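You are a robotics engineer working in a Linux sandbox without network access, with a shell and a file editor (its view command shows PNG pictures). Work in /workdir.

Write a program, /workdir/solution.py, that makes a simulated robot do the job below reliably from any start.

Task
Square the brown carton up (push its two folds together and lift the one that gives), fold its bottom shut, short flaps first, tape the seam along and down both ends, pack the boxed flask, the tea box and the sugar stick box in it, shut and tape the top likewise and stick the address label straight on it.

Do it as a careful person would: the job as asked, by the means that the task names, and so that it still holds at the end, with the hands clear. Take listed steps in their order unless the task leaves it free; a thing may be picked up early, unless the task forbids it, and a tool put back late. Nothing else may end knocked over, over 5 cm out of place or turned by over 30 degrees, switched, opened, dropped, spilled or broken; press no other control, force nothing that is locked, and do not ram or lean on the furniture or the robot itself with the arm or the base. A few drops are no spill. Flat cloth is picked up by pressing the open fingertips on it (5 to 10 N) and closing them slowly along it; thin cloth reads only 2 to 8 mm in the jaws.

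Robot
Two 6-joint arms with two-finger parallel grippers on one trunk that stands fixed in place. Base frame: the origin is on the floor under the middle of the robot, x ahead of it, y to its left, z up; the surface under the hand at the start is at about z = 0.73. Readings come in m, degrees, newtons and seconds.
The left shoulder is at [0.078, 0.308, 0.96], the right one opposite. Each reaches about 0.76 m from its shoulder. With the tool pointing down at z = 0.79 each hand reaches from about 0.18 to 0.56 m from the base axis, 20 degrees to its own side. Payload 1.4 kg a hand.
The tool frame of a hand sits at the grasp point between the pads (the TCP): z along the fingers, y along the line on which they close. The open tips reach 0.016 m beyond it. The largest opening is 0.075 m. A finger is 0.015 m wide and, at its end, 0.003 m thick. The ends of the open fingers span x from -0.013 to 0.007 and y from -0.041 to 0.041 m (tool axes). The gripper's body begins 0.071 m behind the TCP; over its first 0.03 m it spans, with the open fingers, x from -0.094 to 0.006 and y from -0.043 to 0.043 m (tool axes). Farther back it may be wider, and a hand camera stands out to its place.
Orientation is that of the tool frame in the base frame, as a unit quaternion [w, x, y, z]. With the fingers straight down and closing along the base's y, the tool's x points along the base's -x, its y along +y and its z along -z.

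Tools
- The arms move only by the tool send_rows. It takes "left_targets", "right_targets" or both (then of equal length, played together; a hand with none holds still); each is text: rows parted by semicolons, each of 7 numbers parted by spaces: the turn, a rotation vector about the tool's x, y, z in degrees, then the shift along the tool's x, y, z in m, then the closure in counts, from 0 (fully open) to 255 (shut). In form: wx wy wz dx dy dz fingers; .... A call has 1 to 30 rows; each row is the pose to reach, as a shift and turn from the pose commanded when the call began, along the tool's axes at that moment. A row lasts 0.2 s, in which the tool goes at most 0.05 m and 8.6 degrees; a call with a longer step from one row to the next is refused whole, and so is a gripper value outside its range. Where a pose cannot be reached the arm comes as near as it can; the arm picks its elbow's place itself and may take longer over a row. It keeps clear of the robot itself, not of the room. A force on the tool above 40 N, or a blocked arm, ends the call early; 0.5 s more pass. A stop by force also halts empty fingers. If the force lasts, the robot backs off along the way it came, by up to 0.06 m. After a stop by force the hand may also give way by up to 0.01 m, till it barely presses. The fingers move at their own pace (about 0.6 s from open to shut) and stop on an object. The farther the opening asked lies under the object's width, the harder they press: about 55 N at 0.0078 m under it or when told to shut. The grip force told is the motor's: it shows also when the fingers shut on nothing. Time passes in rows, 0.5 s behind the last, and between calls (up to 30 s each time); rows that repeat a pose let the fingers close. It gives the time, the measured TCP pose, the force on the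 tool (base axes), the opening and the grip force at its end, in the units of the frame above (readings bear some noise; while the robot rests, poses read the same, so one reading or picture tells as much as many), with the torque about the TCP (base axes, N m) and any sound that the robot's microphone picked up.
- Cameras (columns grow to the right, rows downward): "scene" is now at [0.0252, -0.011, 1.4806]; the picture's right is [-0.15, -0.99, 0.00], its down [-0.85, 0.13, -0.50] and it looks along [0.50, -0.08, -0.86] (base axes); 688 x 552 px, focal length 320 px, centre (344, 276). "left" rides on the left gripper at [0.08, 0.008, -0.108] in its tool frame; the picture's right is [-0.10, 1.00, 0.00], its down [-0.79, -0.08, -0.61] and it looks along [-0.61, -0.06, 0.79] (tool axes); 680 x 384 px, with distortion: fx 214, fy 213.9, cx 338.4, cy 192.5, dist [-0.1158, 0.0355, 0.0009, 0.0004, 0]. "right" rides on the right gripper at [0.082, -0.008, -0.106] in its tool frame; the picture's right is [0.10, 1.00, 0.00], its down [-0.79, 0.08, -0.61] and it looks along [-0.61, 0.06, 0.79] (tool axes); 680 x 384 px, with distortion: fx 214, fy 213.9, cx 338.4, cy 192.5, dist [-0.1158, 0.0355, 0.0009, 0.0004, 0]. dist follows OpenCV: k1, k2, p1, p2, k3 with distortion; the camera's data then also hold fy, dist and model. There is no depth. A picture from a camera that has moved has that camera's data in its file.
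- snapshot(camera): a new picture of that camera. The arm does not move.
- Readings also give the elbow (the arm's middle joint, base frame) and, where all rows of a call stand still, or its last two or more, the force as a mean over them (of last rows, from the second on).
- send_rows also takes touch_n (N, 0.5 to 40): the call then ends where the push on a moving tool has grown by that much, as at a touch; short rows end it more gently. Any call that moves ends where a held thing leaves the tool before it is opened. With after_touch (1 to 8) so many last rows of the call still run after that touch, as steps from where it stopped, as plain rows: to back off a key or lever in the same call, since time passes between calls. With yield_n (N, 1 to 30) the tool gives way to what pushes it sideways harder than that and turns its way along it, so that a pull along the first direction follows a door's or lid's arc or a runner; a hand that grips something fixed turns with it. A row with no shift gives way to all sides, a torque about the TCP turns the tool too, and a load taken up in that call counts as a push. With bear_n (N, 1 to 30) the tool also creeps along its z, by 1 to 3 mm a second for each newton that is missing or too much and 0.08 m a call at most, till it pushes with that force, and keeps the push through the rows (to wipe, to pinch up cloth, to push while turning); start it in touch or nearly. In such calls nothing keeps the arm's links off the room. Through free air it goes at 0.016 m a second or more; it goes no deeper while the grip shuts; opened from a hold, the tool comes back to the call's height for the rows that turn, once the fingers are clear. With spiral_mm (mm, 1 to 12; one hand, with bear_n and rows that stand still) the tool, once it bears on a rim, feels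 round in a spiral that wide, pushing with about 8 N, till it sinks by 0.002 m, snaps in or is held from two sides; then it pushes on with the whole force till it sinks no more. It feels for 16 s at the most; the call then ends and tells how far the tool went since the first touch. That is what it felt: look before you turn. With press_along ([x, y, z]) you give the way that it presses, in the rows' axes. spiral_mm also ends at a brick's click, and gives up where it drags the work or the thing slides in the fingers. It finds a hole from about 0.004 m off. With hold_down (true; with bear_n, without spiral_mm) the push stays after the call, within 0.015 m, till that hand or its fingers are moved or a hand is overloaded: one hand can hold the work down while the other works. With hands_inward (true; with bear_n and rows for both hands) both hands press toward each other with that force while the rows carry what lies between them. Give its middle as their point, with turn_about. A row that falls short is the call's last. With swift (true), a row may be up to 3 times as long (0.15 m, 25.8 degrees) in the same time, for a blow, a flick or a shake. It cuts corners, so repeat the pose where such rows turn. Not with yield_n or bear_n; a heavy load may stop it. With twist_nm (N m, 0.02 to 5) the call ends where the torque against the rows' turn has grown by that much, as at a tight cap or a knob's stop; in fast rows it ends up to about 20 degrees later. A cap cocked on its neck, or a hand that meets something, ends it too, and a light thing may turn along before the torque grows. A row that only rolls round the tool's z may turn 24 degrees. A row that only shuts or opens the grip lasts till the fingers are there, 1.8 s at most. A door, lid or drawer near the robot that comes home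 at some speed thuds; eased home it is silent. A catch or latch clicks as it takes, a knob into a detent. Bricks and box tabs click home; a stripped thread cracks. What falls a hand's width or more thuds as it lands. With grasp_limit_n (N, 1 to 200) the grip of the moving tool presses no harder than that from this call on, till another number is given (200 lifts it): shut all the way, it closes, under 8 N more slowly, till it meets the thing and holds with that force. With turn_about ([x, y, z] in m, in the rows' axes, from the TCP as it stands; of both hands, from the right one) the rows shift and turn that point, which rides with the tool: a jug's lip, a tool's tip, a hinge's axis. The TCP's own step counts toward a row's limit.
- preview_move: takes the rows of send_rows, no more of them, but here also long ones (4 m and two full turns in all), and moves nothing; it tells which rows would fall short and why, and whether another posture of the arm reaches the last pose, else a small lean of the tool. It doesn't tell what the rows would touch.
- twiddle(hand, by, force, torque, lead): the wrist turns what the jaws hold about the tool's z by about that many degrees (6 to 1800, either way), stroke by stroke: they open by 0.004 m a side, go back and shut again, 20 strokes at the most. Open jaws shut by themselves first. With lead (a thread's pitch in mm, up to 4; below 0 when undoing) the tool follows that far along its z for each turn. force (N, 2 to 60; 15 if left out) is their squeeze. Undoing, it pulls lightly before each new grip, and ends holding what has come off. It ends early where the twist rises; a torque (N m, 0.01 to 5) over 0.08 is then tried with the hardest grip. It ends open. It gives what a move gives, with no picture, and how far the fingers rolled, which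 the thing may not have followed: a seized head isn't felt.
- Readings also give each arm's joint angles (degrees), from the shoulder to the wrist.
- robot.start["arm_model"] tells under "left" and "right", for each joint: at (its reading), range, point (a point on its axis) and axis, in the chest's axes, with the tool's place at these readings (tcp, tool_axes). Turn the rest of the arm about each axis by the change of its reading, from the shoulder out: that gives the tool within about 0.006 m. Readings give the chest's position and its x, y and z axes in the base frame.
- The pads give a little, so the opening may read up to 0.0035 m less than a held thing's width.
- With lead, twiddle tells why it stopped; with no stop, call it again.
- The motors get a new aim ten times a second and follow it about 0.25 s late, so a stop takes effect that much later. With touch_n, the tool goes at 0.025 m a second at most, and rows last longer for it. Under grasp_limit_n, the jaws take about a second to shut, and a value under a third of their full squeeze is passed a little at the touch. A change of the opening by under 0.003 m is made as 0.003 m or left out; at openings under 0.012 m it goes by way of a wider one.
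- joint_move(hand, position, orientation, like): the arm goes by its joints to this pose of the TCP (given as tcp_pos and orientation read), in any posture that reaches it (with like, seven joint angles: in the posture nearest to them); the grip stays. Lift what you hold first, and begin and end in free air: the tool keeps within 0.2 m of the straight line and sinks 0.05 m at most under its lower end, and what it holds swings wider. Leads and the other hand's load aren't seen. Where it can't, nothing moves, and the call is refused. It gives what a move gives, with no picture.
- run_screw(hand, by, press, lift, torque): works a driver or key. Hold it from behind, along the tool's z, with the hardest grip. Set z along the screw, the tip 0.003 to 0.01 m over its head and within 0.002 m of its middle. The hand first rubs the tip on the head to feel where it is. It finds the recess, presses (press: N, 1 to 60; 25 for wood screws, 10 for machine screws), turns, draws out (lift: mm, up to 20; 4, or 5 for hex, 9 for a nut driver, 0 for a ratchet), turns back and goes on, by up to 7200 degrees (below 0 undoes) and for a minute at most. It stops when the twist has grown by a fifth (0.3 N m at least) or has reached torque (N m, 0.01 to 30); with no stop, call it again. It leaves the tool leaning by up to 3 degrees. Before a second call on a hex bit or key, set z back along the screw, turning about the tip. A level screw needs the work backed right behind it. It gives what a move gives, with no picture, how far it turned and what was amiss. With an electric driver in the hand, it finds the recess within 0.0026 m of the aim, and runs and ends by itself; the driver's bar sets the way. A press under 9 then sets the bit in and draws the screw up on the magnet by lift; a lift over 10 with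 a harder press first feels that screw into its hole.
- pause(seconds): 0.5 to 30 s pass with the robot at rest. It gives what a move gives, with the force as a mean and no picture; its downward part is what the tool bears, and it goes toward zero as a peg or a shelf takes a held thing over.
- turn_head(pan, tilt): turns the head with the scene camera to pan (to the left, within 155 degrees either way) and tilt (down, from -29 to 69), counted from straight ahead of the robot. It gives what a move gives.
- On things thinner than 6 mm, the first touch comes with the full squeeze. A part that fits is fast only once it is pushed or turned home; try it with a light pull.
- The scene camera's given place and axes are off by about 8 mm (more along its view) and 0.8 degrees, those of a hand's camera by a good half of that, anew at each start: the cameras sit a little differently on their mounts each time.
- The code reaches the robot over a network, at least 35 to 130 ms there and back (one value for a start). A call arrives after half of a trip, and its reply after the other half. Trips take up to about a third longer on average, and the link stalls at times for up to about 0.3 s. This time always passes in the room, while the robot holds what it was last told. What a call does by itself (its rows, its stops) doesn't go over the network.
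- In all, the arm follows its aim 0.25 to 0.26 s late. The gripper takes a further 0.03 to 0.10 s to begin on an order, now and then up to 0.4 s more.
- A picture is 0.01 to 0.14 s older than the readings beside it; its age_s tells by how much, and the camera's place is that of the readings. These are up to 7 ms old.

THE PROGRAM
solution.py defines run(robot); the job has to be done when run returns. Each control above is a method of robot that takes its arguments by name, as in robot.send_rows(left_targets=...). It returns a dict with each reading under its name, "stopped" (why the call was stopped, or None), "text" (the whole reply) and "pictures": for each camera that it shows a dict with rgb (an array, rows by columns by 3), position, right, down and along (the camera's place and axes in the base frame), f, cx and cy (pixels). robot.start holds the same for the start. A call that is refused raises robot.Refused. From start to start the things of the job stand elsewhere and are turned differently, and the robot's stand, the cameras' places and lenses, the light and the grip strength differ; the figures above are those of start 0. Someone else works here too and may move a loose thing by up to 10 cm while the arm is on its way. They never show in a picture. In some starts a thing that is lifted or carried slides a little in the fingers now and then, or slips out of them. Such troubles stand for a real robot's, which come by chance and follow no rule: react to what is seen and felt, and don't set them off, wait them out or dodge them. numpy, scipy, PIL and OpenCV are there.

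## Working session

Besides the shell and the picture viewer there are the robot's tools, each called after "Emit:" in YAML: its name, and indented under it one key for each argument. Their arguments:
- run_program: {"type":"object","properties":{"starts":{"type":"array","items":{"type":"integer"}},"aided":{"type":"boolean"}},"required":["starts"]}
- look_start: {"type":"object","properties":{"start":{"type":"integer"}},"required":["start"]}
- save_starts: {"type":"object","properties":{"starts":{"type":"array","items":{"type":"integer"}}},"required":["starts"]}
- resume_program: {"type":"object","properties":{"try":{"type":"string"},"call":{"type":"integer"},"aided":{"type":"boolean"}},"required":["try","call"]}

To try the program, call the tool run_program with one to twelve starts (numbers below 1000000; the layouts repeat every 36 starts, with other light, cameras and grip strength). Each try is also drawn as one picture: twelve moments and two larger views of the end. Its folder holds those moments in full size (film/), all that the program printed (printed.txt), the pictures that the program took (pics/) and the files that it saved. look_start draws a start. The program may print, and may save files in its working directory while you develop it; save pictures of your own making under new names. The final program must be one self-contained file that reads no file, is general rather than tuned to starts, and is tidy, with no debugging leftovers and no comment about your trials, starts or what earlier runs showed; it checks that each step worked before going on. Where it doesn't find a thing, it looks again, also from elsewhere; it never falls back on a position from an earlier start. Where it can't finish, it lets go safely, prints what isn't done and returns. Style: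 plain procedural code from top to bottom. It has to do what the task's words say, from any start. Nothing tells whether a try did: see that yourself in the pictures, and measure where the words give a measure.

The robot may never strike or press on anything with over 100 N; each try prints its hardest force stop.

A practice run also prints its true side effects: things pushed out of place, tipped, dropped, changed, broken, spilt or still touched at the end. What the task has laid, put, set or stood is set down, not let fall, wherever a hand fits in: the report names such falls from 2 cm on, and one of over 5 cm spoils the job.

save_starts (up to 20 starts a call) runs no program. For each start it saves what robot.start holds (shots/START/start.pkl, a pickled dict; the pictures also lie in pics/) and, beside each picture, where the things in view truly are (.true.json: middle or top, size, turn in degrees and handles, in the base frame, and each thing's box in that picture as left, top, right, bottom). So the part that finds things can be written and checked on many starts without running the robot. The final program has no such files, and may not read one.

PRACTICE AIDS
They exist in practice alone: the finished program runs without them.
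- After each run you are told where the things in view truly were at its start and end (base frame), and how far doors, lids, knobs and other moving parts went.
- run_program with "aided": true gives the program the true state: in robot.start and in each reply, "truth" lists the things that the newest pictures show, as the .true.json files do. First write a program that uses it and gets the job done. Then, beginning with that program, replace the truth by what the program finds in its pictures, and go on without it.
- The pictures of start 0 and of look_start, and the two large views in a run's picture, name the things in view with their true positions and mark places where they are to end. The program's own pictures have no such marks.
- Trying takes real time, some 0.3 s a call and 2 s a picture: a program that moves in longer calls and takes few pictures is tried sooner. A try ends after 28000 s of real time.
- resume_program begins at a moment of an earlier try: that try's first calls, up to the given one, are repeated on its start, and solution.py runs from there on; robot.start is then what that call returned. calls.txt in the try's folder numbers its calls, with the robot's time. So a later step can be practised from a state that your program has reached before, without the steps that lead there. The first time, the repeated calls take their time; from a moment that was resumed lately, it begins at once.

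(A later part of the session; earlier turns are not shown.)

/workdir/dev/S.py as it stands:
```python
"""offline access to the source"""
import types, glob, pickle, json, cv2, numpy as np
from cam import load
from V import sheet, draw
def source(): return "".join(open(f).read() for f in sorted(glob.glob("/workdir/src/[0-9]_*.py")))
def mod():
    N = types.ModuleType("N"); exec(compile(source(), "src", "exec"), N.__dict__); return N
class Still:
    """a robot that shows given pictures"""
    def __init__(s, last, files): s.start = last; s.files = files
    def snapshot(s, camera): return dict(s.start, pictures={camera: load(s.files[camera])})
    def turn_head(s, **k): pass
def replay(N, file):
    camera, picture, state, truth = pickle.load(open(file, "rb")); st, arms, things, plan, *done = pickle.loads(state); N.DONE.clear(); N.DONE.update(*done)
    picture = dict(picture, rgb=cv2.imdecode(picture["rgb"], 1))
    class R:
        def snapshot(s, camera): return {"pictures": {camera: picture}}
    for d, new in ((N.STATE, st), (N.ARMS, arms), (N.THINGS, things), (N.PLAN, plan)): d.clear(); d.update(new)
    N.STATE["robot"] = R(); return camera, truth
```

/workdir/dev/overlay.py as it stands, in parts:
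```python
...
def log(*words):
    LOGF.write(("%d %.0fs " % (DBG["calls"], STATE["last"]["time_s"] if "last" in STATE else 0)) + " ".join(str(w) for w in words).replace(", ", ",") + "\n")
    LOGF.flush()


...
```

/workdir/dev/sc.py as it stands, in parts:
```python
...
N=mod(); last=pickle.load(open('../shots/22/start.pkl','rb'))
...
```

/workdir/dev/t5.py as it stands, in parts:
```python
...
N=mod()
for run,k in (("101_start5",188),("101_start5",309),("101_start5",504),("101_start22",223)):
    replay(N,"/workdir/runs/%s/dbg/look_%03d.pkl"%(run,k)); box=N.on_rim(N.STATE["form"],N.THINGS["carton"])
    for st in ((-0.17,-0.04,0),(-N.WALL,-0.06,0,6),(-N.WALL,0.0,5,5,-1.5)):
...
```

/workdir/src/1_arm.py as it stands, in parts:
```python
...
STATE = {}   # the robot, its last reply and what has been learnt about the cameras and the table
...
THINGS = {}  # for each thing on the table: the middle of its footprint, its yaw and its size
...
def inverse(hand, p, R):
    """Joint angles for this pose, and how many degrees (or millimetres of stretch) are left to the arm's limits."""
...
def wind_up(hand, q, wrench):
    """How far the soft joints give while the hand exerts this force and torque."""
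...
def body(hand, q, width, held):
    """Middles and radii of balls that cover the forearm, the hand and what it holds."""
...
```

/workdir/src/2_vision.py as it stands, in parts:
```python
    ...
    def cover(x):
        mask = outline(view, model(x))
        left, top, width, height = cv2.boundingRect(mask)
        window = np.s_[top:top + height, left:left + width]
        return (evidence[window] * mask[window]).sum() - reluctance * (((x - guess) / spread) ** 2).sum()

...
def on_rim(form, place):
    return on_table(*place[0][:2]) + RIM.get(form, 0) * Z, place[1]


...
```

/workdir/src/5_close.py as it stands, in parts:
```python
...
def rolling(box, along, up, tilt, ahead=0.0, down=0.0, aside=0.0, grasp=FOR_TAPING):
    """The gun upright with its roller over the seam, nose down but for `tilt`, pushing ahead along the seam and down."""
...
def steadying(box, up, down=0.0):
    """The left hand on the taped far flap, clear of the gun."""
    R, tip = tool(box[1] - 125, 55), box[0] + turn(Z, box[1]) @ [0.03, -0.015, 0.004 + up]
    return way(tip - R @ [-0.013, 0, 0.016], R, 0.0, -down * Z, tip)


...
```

```bash
cd /workdir/dev; export OMP_NUM_THREADS=1 OPENBLAS_NUM_THREADS=1; cat > sc2.py <<'E'
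from sc import *
g=[d for d in D if d[0]=="gun"]
for i in range(0,320,40):
    print(i,[ (re.search(r"\(row (\d+)",d[4]) or [0,"-"])[1] for d in g[i:i+22]])
print(g[0][4][:300])
import collections
res=[]
for tag,isbody,q,now,free in B:
    if isbody is False:
        mid,rad=N.body("right",q,now["right"][1],()); m2,r2=N.body("left",*now["left"],()); v=np.linalg.norm(mid[:,None]-m2,axis=-1)-rad[:,None]-r2
        i,j=np.unravel_index(v.argmin(),v.shape); res.append((int(i),int(j),int(1000*v.min())))
print(len(res),collections.Counter(r[:2] for r in res).most_common(12)); print(np.percentile([r[2] for r in res],[0,10,50,90,100]))
E
python3 sc2.py
```

```text
0 ['12', '1', '-', '1', '-', '2', '1', '1', '1', '1', '14', '1', '17', '1', '-', '1', '-', '1', '-', '1', '-', '1']
40 ['3', '4', '1', '1', '2', '2', '2', '1', '1', '2', '1', '1', '4', '3', '2', '2', '1', '2', '1', '1', '1', '4']
80 ['20', '28', '-', '1', '3', '-', '-', '-', '-', '26', '-', '1', '1', '1', '1', '-', '1', '1', '30', '17', '-', '1']
120 ['3', '2', '1', '2', '3', '4', '2', '1', '1', '3', '3', '2', '3', '1', '2', '2', '1', '1', '1', '2', '2', '1']
160 ['-', '30', '4', '3', '1', '1', '1', '17', '1', '-', '1', '2', '25', '1', '-', '1', '-', '1', '1', '-', '-', '-']
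200 ['2', '2', '4', '2', '2', '4', '1', '6', '2', '3', '1', '1', '2', '1', '4', '1', '5', '3', '3', '1', '3', '2']
240 ['-', '-', '-', '1', '1', '1', '1', '-', '30', '1', '1', '-', '1', '-', '3', '-', '-', '-', '1', '1', '-', '28']
280 ['3', '2', '2', '1', '2', '2', '3', '1', '1', '3', '2', '2', '3', '1', '1', '2', '1', '1', '1', '1', '3', '2']
right hand would fall short: row 12, 13, 14, 15, 16, 17, 18, 19, 20, 21, 22, 23, 24, 25, 26, 27, 28, 29, 30 (row 12: the arm would meet the other arm; short by 0.008 m and 0.0 degrees; no clear posture reaches the last pose from here)
14 [((14, 1), 8), ((14, 2), 2), ((18, 0), 2), ((14, 0), 1), ((11, 3), 1)]
[-15.   -2.8  15.5  23.8  65. ]
```

```bash
cd /workdir/dev; export OMP_NUM_THREADS=1 OPENBLAS_NUM_THREADS=1; cat > t7.py <<'E'
from S import *
N=mod()
def rep(box,tag):
    out=tag
    for st in ((0.1,0.012,42,1,6),(0.125,0.008,45,1,5),(0.15,0.01,45,1,5),(0.16,0.04,15)):
        for wind in (0,1):
            b=[]
            for h,(p,R,w,wr),held in (("left",N.steadying(box,0,15),()),("right",N.rolling(box,*st),N.cover(N.FOR_TAPING) if not wind else ())):
                q=N.inverse(h,p,R)[0]; b.append(N.body(h,q+wind*N.wind_up(h,q,wr),0.02,held))
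            v=np.linalg.norm(b[0][0][:,None]-b[1][0],axis=-1)-b[0][1][:,None]-b[1][1]; i,j=np.unravel_index(v.argmin(),v.shape)
            out+=" %d(%d,%d)"%(1000*v.min(),i,j)
        out+=" |"
    print(out)
for run in ("102_start9","102_start10","102_start0","102_start25","102_start30","102_start34","101_start5","101_start22"):
    for l in open("/workdir/runs/%s/log.txt"%run):
        if "SLIP" in l:
            k=int(l.split()[0]); replay(N,"/workdir/runs/%s/dbg/look_%03d.pkl"%(run,k)); box=N.on_rim(N.STATE["form"],N.THINGS["carton"])
            if run!="102_start9" or k<250 or k>600: rep(box,"%s %s %s %d"%(run[4:],N.STATE["form"][:3],(box[0][:2]*1000).round().astype(int).tolist(),box[1]))
E
python3 t7.py; ls ../runs/102_start9/film; grep -n " 25[0-9] \|^25[0-9] " ../runs/102_start9/calls.txt | head -3
```

```text
start9 bot [483, -82] 58 13(6,23) 31(2,11) | 30(1,27) 29(2,11) | 30(3,23) 31(1,11) | 5(4,23) 62(3,8) |
start9 upr [478, -146] 55 13(6,23) 39(3,11) | 38(6,23) 42(2,11) | 43(4,23) 46(2,11) | 9(6,23) 59(3,8) |
start10 bot [459, -120] 65 13(6,23) 63(3,11) | 38(6,23) 72(2,11) | 50(4,23) 77(2,11) | 9(6,23) 79(3,8) |
start10 upr [487, -147] 55 13(6,23) 37(3,11) | 36(4,23) 37(2,11) | 38(3,23) 42(2,11) | 9(6,23) 63(3,8) |
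start0 bot [427, -117] 67 13(6,23) 70(3,11) | 38(6,23) 80(3,11) | 56(4,23) 87(2,11) | 9(6,23) 78(3,8) |
start0 upr [489, -98] 63 13(6,23) 52(3,11) | 38(6,23) 58(2,11) | 49(4,23) 62(2,11) | 9(6,23) 54(3,8) |
start25 bot [456, -99] 67 13(6,23) 63(3,11) | 38(6,23) 72(2,11) | 51(4,23) 77(2,11) | 9(6,23) 75(3,8) |
start25 upr [476, -141] 64 13(6,23) 64(3,11) | 38(6,23) 71(3,11) | 53(4,23) 76(2,11) | 9(6,23) 69(3,8) |
start30 bot [433, -117] 66 13(6,23) 65(3,11) | 38(6,23) 75(2,11) | 52(4,23) 80(2,11) | 9(6,23) 81(3,8) |
start30 upr [447, -146] 63 13(6,23) 65(3,11) | 38(6,23) 73(3,11) | 55(4,23) 79(2,11) | 9(6,23) 70(3,8) |
start34 bot [467, -124] 65 13(6,23) 59(3,11) | 38(6,23) 66(2,11) | 47(4,23) 72(2,11) | 9(6,23) 85(3,8) |
start34 upr [450, -145] 54 13(6,23) 39(3,11) | 38(6,23) 44(2,11) | 46(4,23) 49(2,11) | 9(6,23) 53(3,8) |
start5 bot [480, -85] 60 13(6,23) 36(3,11) | 33(4,23) 35(2,11) | 32(3,23) 38(1,11) | 7(4,23) 64(3,8) |
start5 upr [496, -120] 61 13(6,23) 48(3,11) | 38(6,23) 52(2,11) | 46(4,23) 56(2,11) | 9(6,23) 59(3,8) |
start5 upr [497, -120] 60 13(6,23) 47(3,11) | 38(6,23) 50(2,11) | 45(4,23) 54(2,11) | 9(6,23) 59(3,8) |
start22 bot [434, -120] 65 13(6,23) 61(3,11) | 38(6,23) 71(2,11) | 52(4,23) 76(2,11) | 9(6,23) 74(3,8) |
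start22 upr [467, -146] 60 13(6,23) 54(3,11) | 38(6,23) 61(2,11) | 50(4,23) 65(2,11) | 9(6,23) 62(3,8) |
00_0s.png
01_886s.png
02_1029s.png
03_1066s.png
04_1271s.png
05_1301s.png
06_1326s.png
07_1329s.png
08_1332s.png
09_1332s.png
10_1335s.png
11_1335s.png
250:250 462.0 s send_rows
251:251 463.0 s send_rows
252:252 464.0 s send_rows
```

```bash
cd /workdir; wc -l src/*.py; ls runs | tail -30
```

```text
   428 src/1_arm.py
   485 src/2_vision.py
   156 src/3_things.py
   223 src/4_erect.py
   418 src/5_close.py
    67 src/6_pack.py
    83 src/7_label.py
   142 src/8_plan.py
    63 src/9_run.py
  2065 total
098_start0
098_start13
098_start2
098_start22
098_start5
098_start9
099_start10
099_start19
099_start22
099_start4
099_start5
099_start7
100_start19
101_start10
101_start19
101_start22
101_start4
101_start5
101_start7
102_start0
102_start10
102_start11
102_start13
102_start19
102_start25
102_start30
102_start34
102_start8
102_start9
103_start22
```

```bash
cd /workdir; cat src/1_arm.py
```

```text
"""Sets up a flat carton, tapes its bottom, packs three boxes, tapes its top and labels it.

Lengths are in metres, angles in degrees, forces in newtons, all in the robot's base frame unless said otherwise.
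"""
import re
from contextlib import suppress

import cv2
import numpy as np
from scipy.ndimage import map_coordinates
from scipy.spatial.transform import Rotation

X, Y, Z = np.eye(3)
TABLE = 0.73
HANDS = ("left", "right")
SIDE = {"left": 1.0, "right": -1.0}
CHANCE = np.random.default_rng(0)

STATE = {}   # the robot, its last reply and what has been learnt about the cameras and the table
ARMS = {}    # for each hand: its calibration, the way it was last sent to and what it holds
THINGS = {}  # for each thing on the table: the middle of its footprint, its yaw and its size
PLAN = {}    # for each stage of the job: the place on the table at which the arms can do it
DONE = set()


class Trouble(Exception):
    """A step did not work."""


def check(worked, complaint):
    if not worked:
        raise Trouble(complaint)


# ---------------------------------------------------------------- geometry

def cos(degrees):
    return np.cos(np.radians(degrees))


def sin(degrees):
    return np.sin(np.radians(degrees))


def heading(degrees):
    return np.array([cos(degrees), sin(degrees), 0.0])


def wrap(degrees, period=360):
    return (degrees + period / 2) % period - period / 2


def turn(axis, degrees):
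    x, y, z = axis
    cross = np.array([[0, -z, y], [z, 0, -x], [-y, x, 0]])
    angle = np.radians(degrees)[..., None, None]
    return np.eye(3) + np.sin(angle) * cross + (1 - np.cos(angle)) * (cross @ cross)


def rotvec(axes):
    return Rotation.from_matrix(axes).as_rotvec(degrees=True)


def tool(yaw, pitch, roll=0.0):
    """Axes of a tool that points along `yaw`, `pitch` below the level, with its camera underneath."""
    return turn(Z, yaw) @ turn(Y, pitch - 90) @ np.diag([-1.0, 1, -1]) @ turn(Z, roll)


def on_table(x, y):
    return np.array([x, y, TABLE])


def block(centre, size):
    return np.array([[x, y, z] for x in (-0.5, 0.5) for y in (-0.5, 0.5) for z in (-0.5, 0.5)]) * size + centre


def posed(parts, x, y, yaw):
    axes = turn(Z, yaw)
    return [on_table(x, y) + part @ axes.T for part in parts]


def blend(one, other, part):
    """The place, a middle and a yaw, part of the way from one to another."""
    return one[0] + (other[0] - one[0]) * part, one[1] + (other[1] - one[1]) * part


def apart(one, other):
    """How far two places differ, with a degree counted as two millimetres."""
    return np.hypot(np.linalg.norm((one[0] - other[0])[:2]), 0.002 * wrap(one[1] - other[1], 180))


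def gap(one, other):
    """The gap between the footprints of two things; negative where they overlap."""
    sides = [turn(Z, yaw)[:2, :2] for _, yaw, _ in (one, other)]
    normals = np.hstack(sides).T
    extent = sum(np.abs(normals @ axes) @ np.asarray(thing[2][:2]) / 2 for axes, thing in zip(sides, (one, other)))
    return (np.abs(normals @ (one[0] - other[0])[:2]) - extent).max()


# ---------------------------------------------------------------- the arms

LIMITS = np.array([[-148, 173], [-88, 118], [2, 175], [-88, 88], [2, 178], [-118, 118]], float)
SAFE_LIMITS = LIMITS + [[0, 0], [0, 0], [18, 0], [0, 0], [0, 0], [0, 0]]
STIFFNESS = np.array([80.0, 80, 80, 10, 10, 10])
FELL_SHORT = " hand out of reach, approached as far as the arm can"
TIP = np.array([0, 0, 0.016])
WIDE = 0.075
HAND_BALLS = np.array([[-0.003, 0, 0.006, 0.011], [-0.01, 0, -0.018, 0.02], [-0.02, 0, -0.042, 0.03], [-0.058, 0, -0.052, 0.028],
                       [-0.015, 0.025, -0.08, 0.026], [-0.015, -0.025, -0.08, 0.026], [-0.072, 0.025, -0.08, 0.026],
                       [-0.072, -0.025, -0.08, 0.026], [-0.044, 0, -0.12, 0.038], [-0.044, 0, -0.165, 0.04],
                       [0.08, 0, -0.108, 0.022], [0.035, 0, -0.11, 0.015]])
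TRUNK = [(on_table(0.04, 0), 0, (0.24, 0.86, 0.15)), (on_table(0, 0), 0, (0.14, 0.14, 0.8))]


def root(hand):
    return np.array([0.06, 0.3 * SIDE[hand], 0.96]) + ARMS[hand]["shift"]


def forward(hand, q):
    """Shoulder, elbow, wrist, wrist centre and TCP at these joint angles, and the tool's axes."""
    s, q = -SIDE[hand], np.transpose(q)
    r1 = turn(Z, s * q[0])
    r2 = r1 @ turn(Y, q[1])
    r3 = r2 @ turn(Y, q[2] - 90)
    r4 = r3 @ turn(Y, q[3] - 90)
    r6 = r4 @ turn(X, -s * (q[4] - 90)) @ turn(Z, -s * q[5])
    links = [r1 @ [0.02, 0, 0], r2 @ [0, 0, 0.264], r3 @ [0.245, 0, 0.06], r4 @ [0, 0, -0.074], r6 @ [-0.044, 0, -0.1663]]
    return root(hand) + np.cumsum(links, axis=0), r6 @ np.diag([-1.0, 1, -1])


def inverse(hand, p, R):
    """Joint angles for this pose, and how many degrees (or millimetres of stretch) are left to the arm's limits."""
    s = -SIDE[hand]
    wrist = p - R @ [0.044, 0, 0.1663] - root(hand)
    yaw = np.degrees(np.arctan2(wrist[1], wrist[0]))
    local = turn(Z, -yaw) @ R @ np.diag([-1.0, 1, -1])
    pitch = wrap(np.degrees(np.arctan2(local[2, 2], -local[0, 2])) - 90) + 90
    side = np.degrees(np.arcsin(np.clip(-local[1, 2], -1, 1)))
    a = np.hypot(wrist[0], wrist[1]) - 0.02 - 0.074 * cos(pitch)
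    b = wrist[2] + 0.074 * sin(pitch)
    upper, lower = 0.264, np.hypot(0.245, 0.06)
    d = min(np.hypot(a, b), 0.997 * (upper + lower))
    q2 = 90 - np.degrees(np.arctan2(b, a) + np.arccos(np.clip((upper ** 2 + d ** 2 - lower ** 2) / (2 * upper * d), -1, 1)))
    q3 = np.degrees(np.arccos(np.clip((d ** 2 - upper ** 2 - lower ** 2) / (2 * upper * lower), -1, 1)) + np.arctan2(0.06, 0.245))
    roll = (turn(Y, pitch - 90) @ turn(X, side)).T @ local
    q = np.array([s * yaw, q2, q3, pitch - q2 - q3 + 90, 90 - s * side, -s * np.degrees(np.arctan2(roll[1, 0], roll[0, 0]))])
    return q, min(spare(hand, q), (upper + lower - np.hypot(a, b)) * 1000)


def spare(hand, q):
    read = q - ARMS[hand]["offset"]
    return min((read - LIMITS[:, 0]).min(), (LIMITS[:, 1] - read).min())


def wind_up(hand, q, wrench):
    """How far the soft joints give while the hand exerts this force and torque."""
    if not wrench.any():
        return np.zeros(6)
    points, R = forward(hand, q)
    s = -SIDE[hand]
    across = turn(Z, s * q[0]) @ Y
    ahead = turn(Z, s * q[0]) @ turn(Y, q[1] + q[2] + q[3] - 180) @ X
    axes = np.array([s * Z, across, across, across, -s * ahead, s * R[:, 2]])
    levers = points[4] - np.vstack([root(hand), points[[0, 1, 2, 3, 3]]])
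    return np.degrees((np.cross(axes, levers) @ wrench[:3] + axes @ wrench[3:]) / STIFFNESS)


def way(p, R, width=None, push=(0, 0, 0), at=None, twist=(0, 0, 0)):
    """A true pose of the TCP, the opening, and what the hand exerts there: `push` at the point `at`, and `twist`."""
    p, push = np.array(p, float), np.array(push, float)
    return p, R, width, np.r_[push, twist + np.cross(np.zeros(3) if at is None else at - p, push)]


def read_pose(hand):
    w, x, y, z = STATE["last"][hand + "_orientation"]
    return np.array(STATE["last"][hand + "_tcp_pos"]), Rotation.from_quat([x, y, z, w]).as_matrix()


def joints(hand):
    p, R = read_pose(hand)
    return inverse(hand, p + ARMS[hand]["shift"], R)[0] + ARMS[hand]["offset"]


def pose(hand):
    points, R = forward(hand, joints(hand))
    return points[4], R


def point_of(hand, spot):
    p, R = pose(hand)
    return p + R @ spot


def lag(hand):
    """How far the TCP is from where it was sent."""
    return pose(hand)[0] - ARMS[hand]["way"][0]


def skew(hand):
    """By how much the tool is turned from where it was sent."""
    return np.linalg.norm(rotvec(pose(hand)[1] @ ARMS[hand]["way"][1].T))


def opening(hand):
    return STATE["last"][hand + "_opening"]


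def command(hand, p, R, wrench):
    """The pose to send so that the soft arm truly stands at (p, R) while it exerts the wrench."""
    q, margin = inverse(hand, p, R)
    check(margin > -25, "the %s arm doesn't reach" % hand)
    points, axes = forward(hand, np.clip(q - ARMS[hand]["offset"] + ARMS[hand]["trim"] + wind_up(hand, q, wrench), *SAFE_LIMITS.T))
    return points[4] - ARMS[hand]["shift"], axes


def trim(*hands):
    """From now on, aims further by what the joints lag behind."""
    for hand in hands:
        behind = inverse(hand, *ARMS[hand]["way"][:2])[0] - joints(hand)
        ARMS[hand]["trim"] = np.clip(ARMS[hand]["trim"] + behind, -3, 3)


def untrim(*hands):
    for hand in hands:
        ARMS[hand]["trim"] = np.zeros(6)


def rows_for(paths, speed, spin):
    """Rows that take the hands along their paths: the number of the way that each leads to, and each hand's aim."""
    rows, aims = [], {hand: ARMS[hand]["aim"] for hand in paths}
    for k, ways in enumerate(zip(*paths.values())):
        legs = {}
        for hand, (p, R, _, wrench) in zip(paths, ways):
            (p0, R0), (p1, R1) = aims[hand], command(hand, p, R, wrench)
            legs[hand], aims[hand] = (p0, R0, p1 - p0, rotvec(R0.T @ R1)), (p1, R1)
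        seconds = max(max(np.linalg.norm(shift) / speed, np.linalg.norm(swing) / spin) for _, _, shift, swing in legs.values())
        count = max(1, int(np.ceil(seconds / 0.2 - 1e-6)))
        for part in np.arange(1, count + 1) / count:
            rows.append((k, {hand: (p0 + shift * part, R0 @ Rotation.from_rotvec(swing * part, degrees=True).as_matrix())
                             for hand, (p0, R0, shift, swing) in legs.items()}))
    return rows


def follow(paths, speed=0.2, spin=40.0, **options):
    """Plays equally long lists of ways for the given hands, together. A way that falls short is left for the next one."""
    paths = {hand: [(p, R, ARMS[hand]["way"][2] if width is None else width, wrench) for p, R, width, wrench in path] for hand, path in paths.items()}
    rows = rows_for(paths, speed, spin)
    while rows:
        count = int(np.ceil(len(rows) / np.ceil(len(rows) / 30)))
        chunk, rows, texts = rows[:count], rows[count:], {}
        for hand, path in paths.items():
            p0, R0 = ARMS[hand]["aim"]
            texts[hand + "_targets"] = "; ".join("%.3f %.3f %.3f %.5f %.5f %.5f %d" % (
                *rotvec(R0.T @ aims[hand][1]), *(R0.T @ (aims[hand][0] - p0)), round(255 * (1 - path[k][2] / WIDE))) for k, aims in chunk)
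        STATE["last"] = STATE["robot"].send_rows(**texts, **options)
        short = {hand: re.match(r"row (\d+)", STATE["last"].get(hand + FELL_SHORT, "")) for hand in paths}
        k, aims = chunk[min([int(found[1]) for found in short.values() if found] + [count]) - 1]
        for hand, path in paths.items():
            ARMS[hand].update(way=path[k], aim=aims[hand])
        if STATE["last"]["stopped"]:
            resume_after_stop(paths)
            raise Trouble(STATE["last"]["stopped"])
        if any(short.values()):
            for hand in paths:
                if short[hand]:
                    ARMS[hand].update(aim=command(hand, *pose(hand), paths[hand][k][3]), adrift=True)
                paths[hand] = paths[hand][k + 1:]
            rows = rows_for(paths, speed, spin)


def settle(hand):
    """After a stop or a short row the hand's aim is known only roughly. A joint move, in free air, sets it anew."""
    p, R = ARMS[hand]["aim"]
    if ARMS[hand]["adrift"]:
        with suppress(STATE["robot"].Refused):
            STATE["last"] = STATE["robot"].joint_move(hand=hand, position=p.tolist(), like=list(STATE["last"][hand + "_joint angles"]),
                                                      orientation=np.roll(Rotation.from_matrix(R).as_quat(), 1).tolist())
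            ARMS[hand]["adrift"] = False


def resume_after_stop(moving):
    """A stop leaves both hands limp where they stand."""
    for hand in HANDS:
        ARMS[hand].update(aim=read_pose(hand), adrift=True)
        if "(%s hand): the held thing left" % hand in STATE["last"]["stopped"]:
            ARMS[hand]["held"] = []
        if hand in moving:
            ARMS[hand]["way"] = way(*pose(hand), ARMS[hand]["way"][2])
            untrim(hand)


def move(hand, *path, **options):
    follow({hand: path}, **options)


def both(*makers, **options):
    follow({hand: [make(hand) for make in makers] for hand in HANDS}, **options)


def body(hand, q, width, held):
    """Middles and radii of balls that cover the forearm, the hand and what it holds."""
    (_, elbow, wrist, centre, tcp), R = forward(hand, q)
    ahead = np.cross(centre - wrist, turn(Z, -SIDE[hand] * np.transpose(q)[0]) @ Y)
    spread = np.array([0, width / 2, 0, 0])
    balls = np.vstack([HAND_BALLS[:3] + spread, HAND_BALLS[:3] - spread, HAND_BALLS[3:], *held])
    arm = [np.linspace(elbow, wrist, 6, axis=-2), np.linspace(centre, centre + 0.6 * ahead, 2, axis=-2)]
    middles = np.concatenate(arm + [tcp[..., None, :] + balls[:, :3] @ np.swapaxes(R, -1, -2)], axis=-2)
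    return middles, np.r_[np.full(8, 0.042), balls[:, 3]]


def present_body(hand):
    return body(hand, joints(hand), opening(hand), ARMS[hand]["held"])


def room(middles, radii, things):
    """How far balls keep from the trunk and from the things. A fourth figure in a size tells how far the front leans back."""
    gaps = []
    for centre, yaw, size in TRUNK + list(things):
        local = (middles - centre) @ turn(Z, yaw)
        d = np.abs(local) - np.multiply(size[:3], (0.5, 0.5, 1))
        gaps.append(np.linalg.norm(np.maximum(d, 0), axis=-1) + np.minimum(d.max(-1), 0))
        if len(size) > 3:
            gaps[-1] = np.maximum(gaps[-1], (local + size[0] / 2 * X) @ (sin(size[3]) * Z - cos(size[3]) * X))
    return (np.min(gaps, axis=0) - radii).min(-1)


def obstacles(*but):
    return [thing for name, thing in THINGS.items() if name not in but]


def route(hand, start, end):
    """Joint angles to pass so that the arm keeps clear of the table, the things and the other arm."""
    others, sizes = present_body("left" if hand == "right" else "right")
    things, ends = obstacles(), np.array([start, end])

    def clearance(q):
        middles, radii = body(hand, q, ARMS[hand]["way"][2], ARMS[hand]["held"])
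        between = (np.linalg.norm(middles[..., None, :] - others, axis=-1) - sizes).min(-1) - 0.01
        return np.minimum(room(middles, radii, things), (np.minimum(between, middles[..., 2] - TABLE) - radii).min(-1))

    tight = clearance(ends)

    def free(a, b):
        q = np.linspace(a, b, int(np.abs(b - a).max() / 2.5) + 2)
        need = np.minimum((tight + 0.001 * np.abs(q[:, None] - ends).max(-1)).min(-1), 0.03) - 0.003
        return (clearance(q) >= need).all()

    trees = [[[start]], [[end]]]
    for k in range(2000):
        ours, theirs = trees[k % 2], trees[1 - k % 2]
        target = np.clip(ends[k % 2] + CHANCE.normal(size=6) * CHANCE.uniform(10, 50), LIMITS[:, 0] + [8, 8, 25, 8, 8, 8], LIMITS[:, 1] - 8)
        path = min(ours, key=lambda branch: np.linalg.norm(branch[-1] - target))
        if k > 0:
            step = path[-1] + (target - path[-1]) * min(1, 30 / np.linalg.norm(target - path[-1]))
            if not free(path[-1], step):
                continue
            path = path + [step]
            ours.append(path)
        other = min(theirs, key=lambda branch: np.linalg.norm(branch[-1] - path[-1]))
        if free(path[-1], other[-1]):
            path = other + path[::-1] if k % 2 else path + other[::-1]
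            short = []
            while len(path) > 1:
                path = path[next(i for i in range(len(path) - 1, 0, -1) if i == 1 or free(path[0], path[i])):]
                short.append(path[0])
            return short
    raise Trouble("the %s arm finds no free way" % hand)


def travel(hand, goal):
    """Takes a hand through free air to a way."""
    p, R, width, wrench = ARMS[hand]["way"]
    if goal[2] is not None:
        width = goal[2]
        ARMS[hand]["way"] = p, R, width, wrench
    q = [inverse(hand, p, R)[0]]
    for via in route(hand, q[0], inverse(hand, *goal[:2])[0]):
        q += list(np.linspace(q[-1], via, int(np.abs(via - q[-1]).max() * 2) + 2)[1:])
    points, axes = forward(hand, np.array(q))
    steps = np.maximum(np.linalg.norm(np.diff(points[4], axis=0), axis=1) / 0.036,
                       np.linalg.norm(rotvec(np.swapaxes(axes[:-1], 1, 2) @ axes[1:]), axis=1) / 7.2)
    rows = np.flatnonzero(np.diff(np.floor(np.cumsum(steps)))) + 1
    untrim(hand)
    settle(hand)
    move(hand, *[(points[4][i], axes[i], width, wrench) for i in rows], goal, speed=0.23, spin=42)
    check(np.linalg.norm(lag(hand)) < 0.04, "the %s hand doesn't get there" % hand)
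    settle(hand)


def resting(hand):
    """A way aside, out of the scene camera's view of the table."""
    return way([0.2, 0.56 * SIDE[hand], 1.02], tool(45 * SIDE[hand], 70), WIDE)


def at_rest(hand):
    return np.linalg.norm(pose(hand)[0] - resting(hand)[0]) < 0.03


def rest(*hands):
    for hand in hands:
        if not at_rest(hand):
            check(not ARMS[hand]["held"], "the %s hand isn't free" % hand)
            travel(hand, resting(hand))


def arms_apart(left, right):
    """How far the arms keep from each other in the postures that they are sent to for these ways."""
    bodies = []
    for hand, (p, R, width, wrench) in zip(HANDS, (left, right)):
        q = inverse(hand, p, R)[0]
        bodies.append(body(hand, q + wind_up(hand, q, wrench), width, ()))
    (middles, radii), (others, sizes) = bodies
    return (np.linalg.norm(middles[:, None] - others, axis=-1) - radii[:, None] - sizes).min()


def ease(hand, ways, things, held=()):
    """How well ways suit the arm's reach and the room between the things: 1 is ample, below 0 they don't fit."""
    worst = 1.0
    for p, R, width, wrench in ways:
        q, margin = inverse(hand, p, R)
        if margin < -10:
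            return margin / 10
        middles, radii = body(hand, q, width, held)
        camera = (p + R @ HAND_BALLS[10, :3])[2] - HAND_BALLS[10, 3] - TABLE
        worst = min(worst, margin / 10, spare(hand, q + wind_up(hand, q, wrench)) / 10, min(room(middles, radii, things), camera) / 0.02)
    return worst
```

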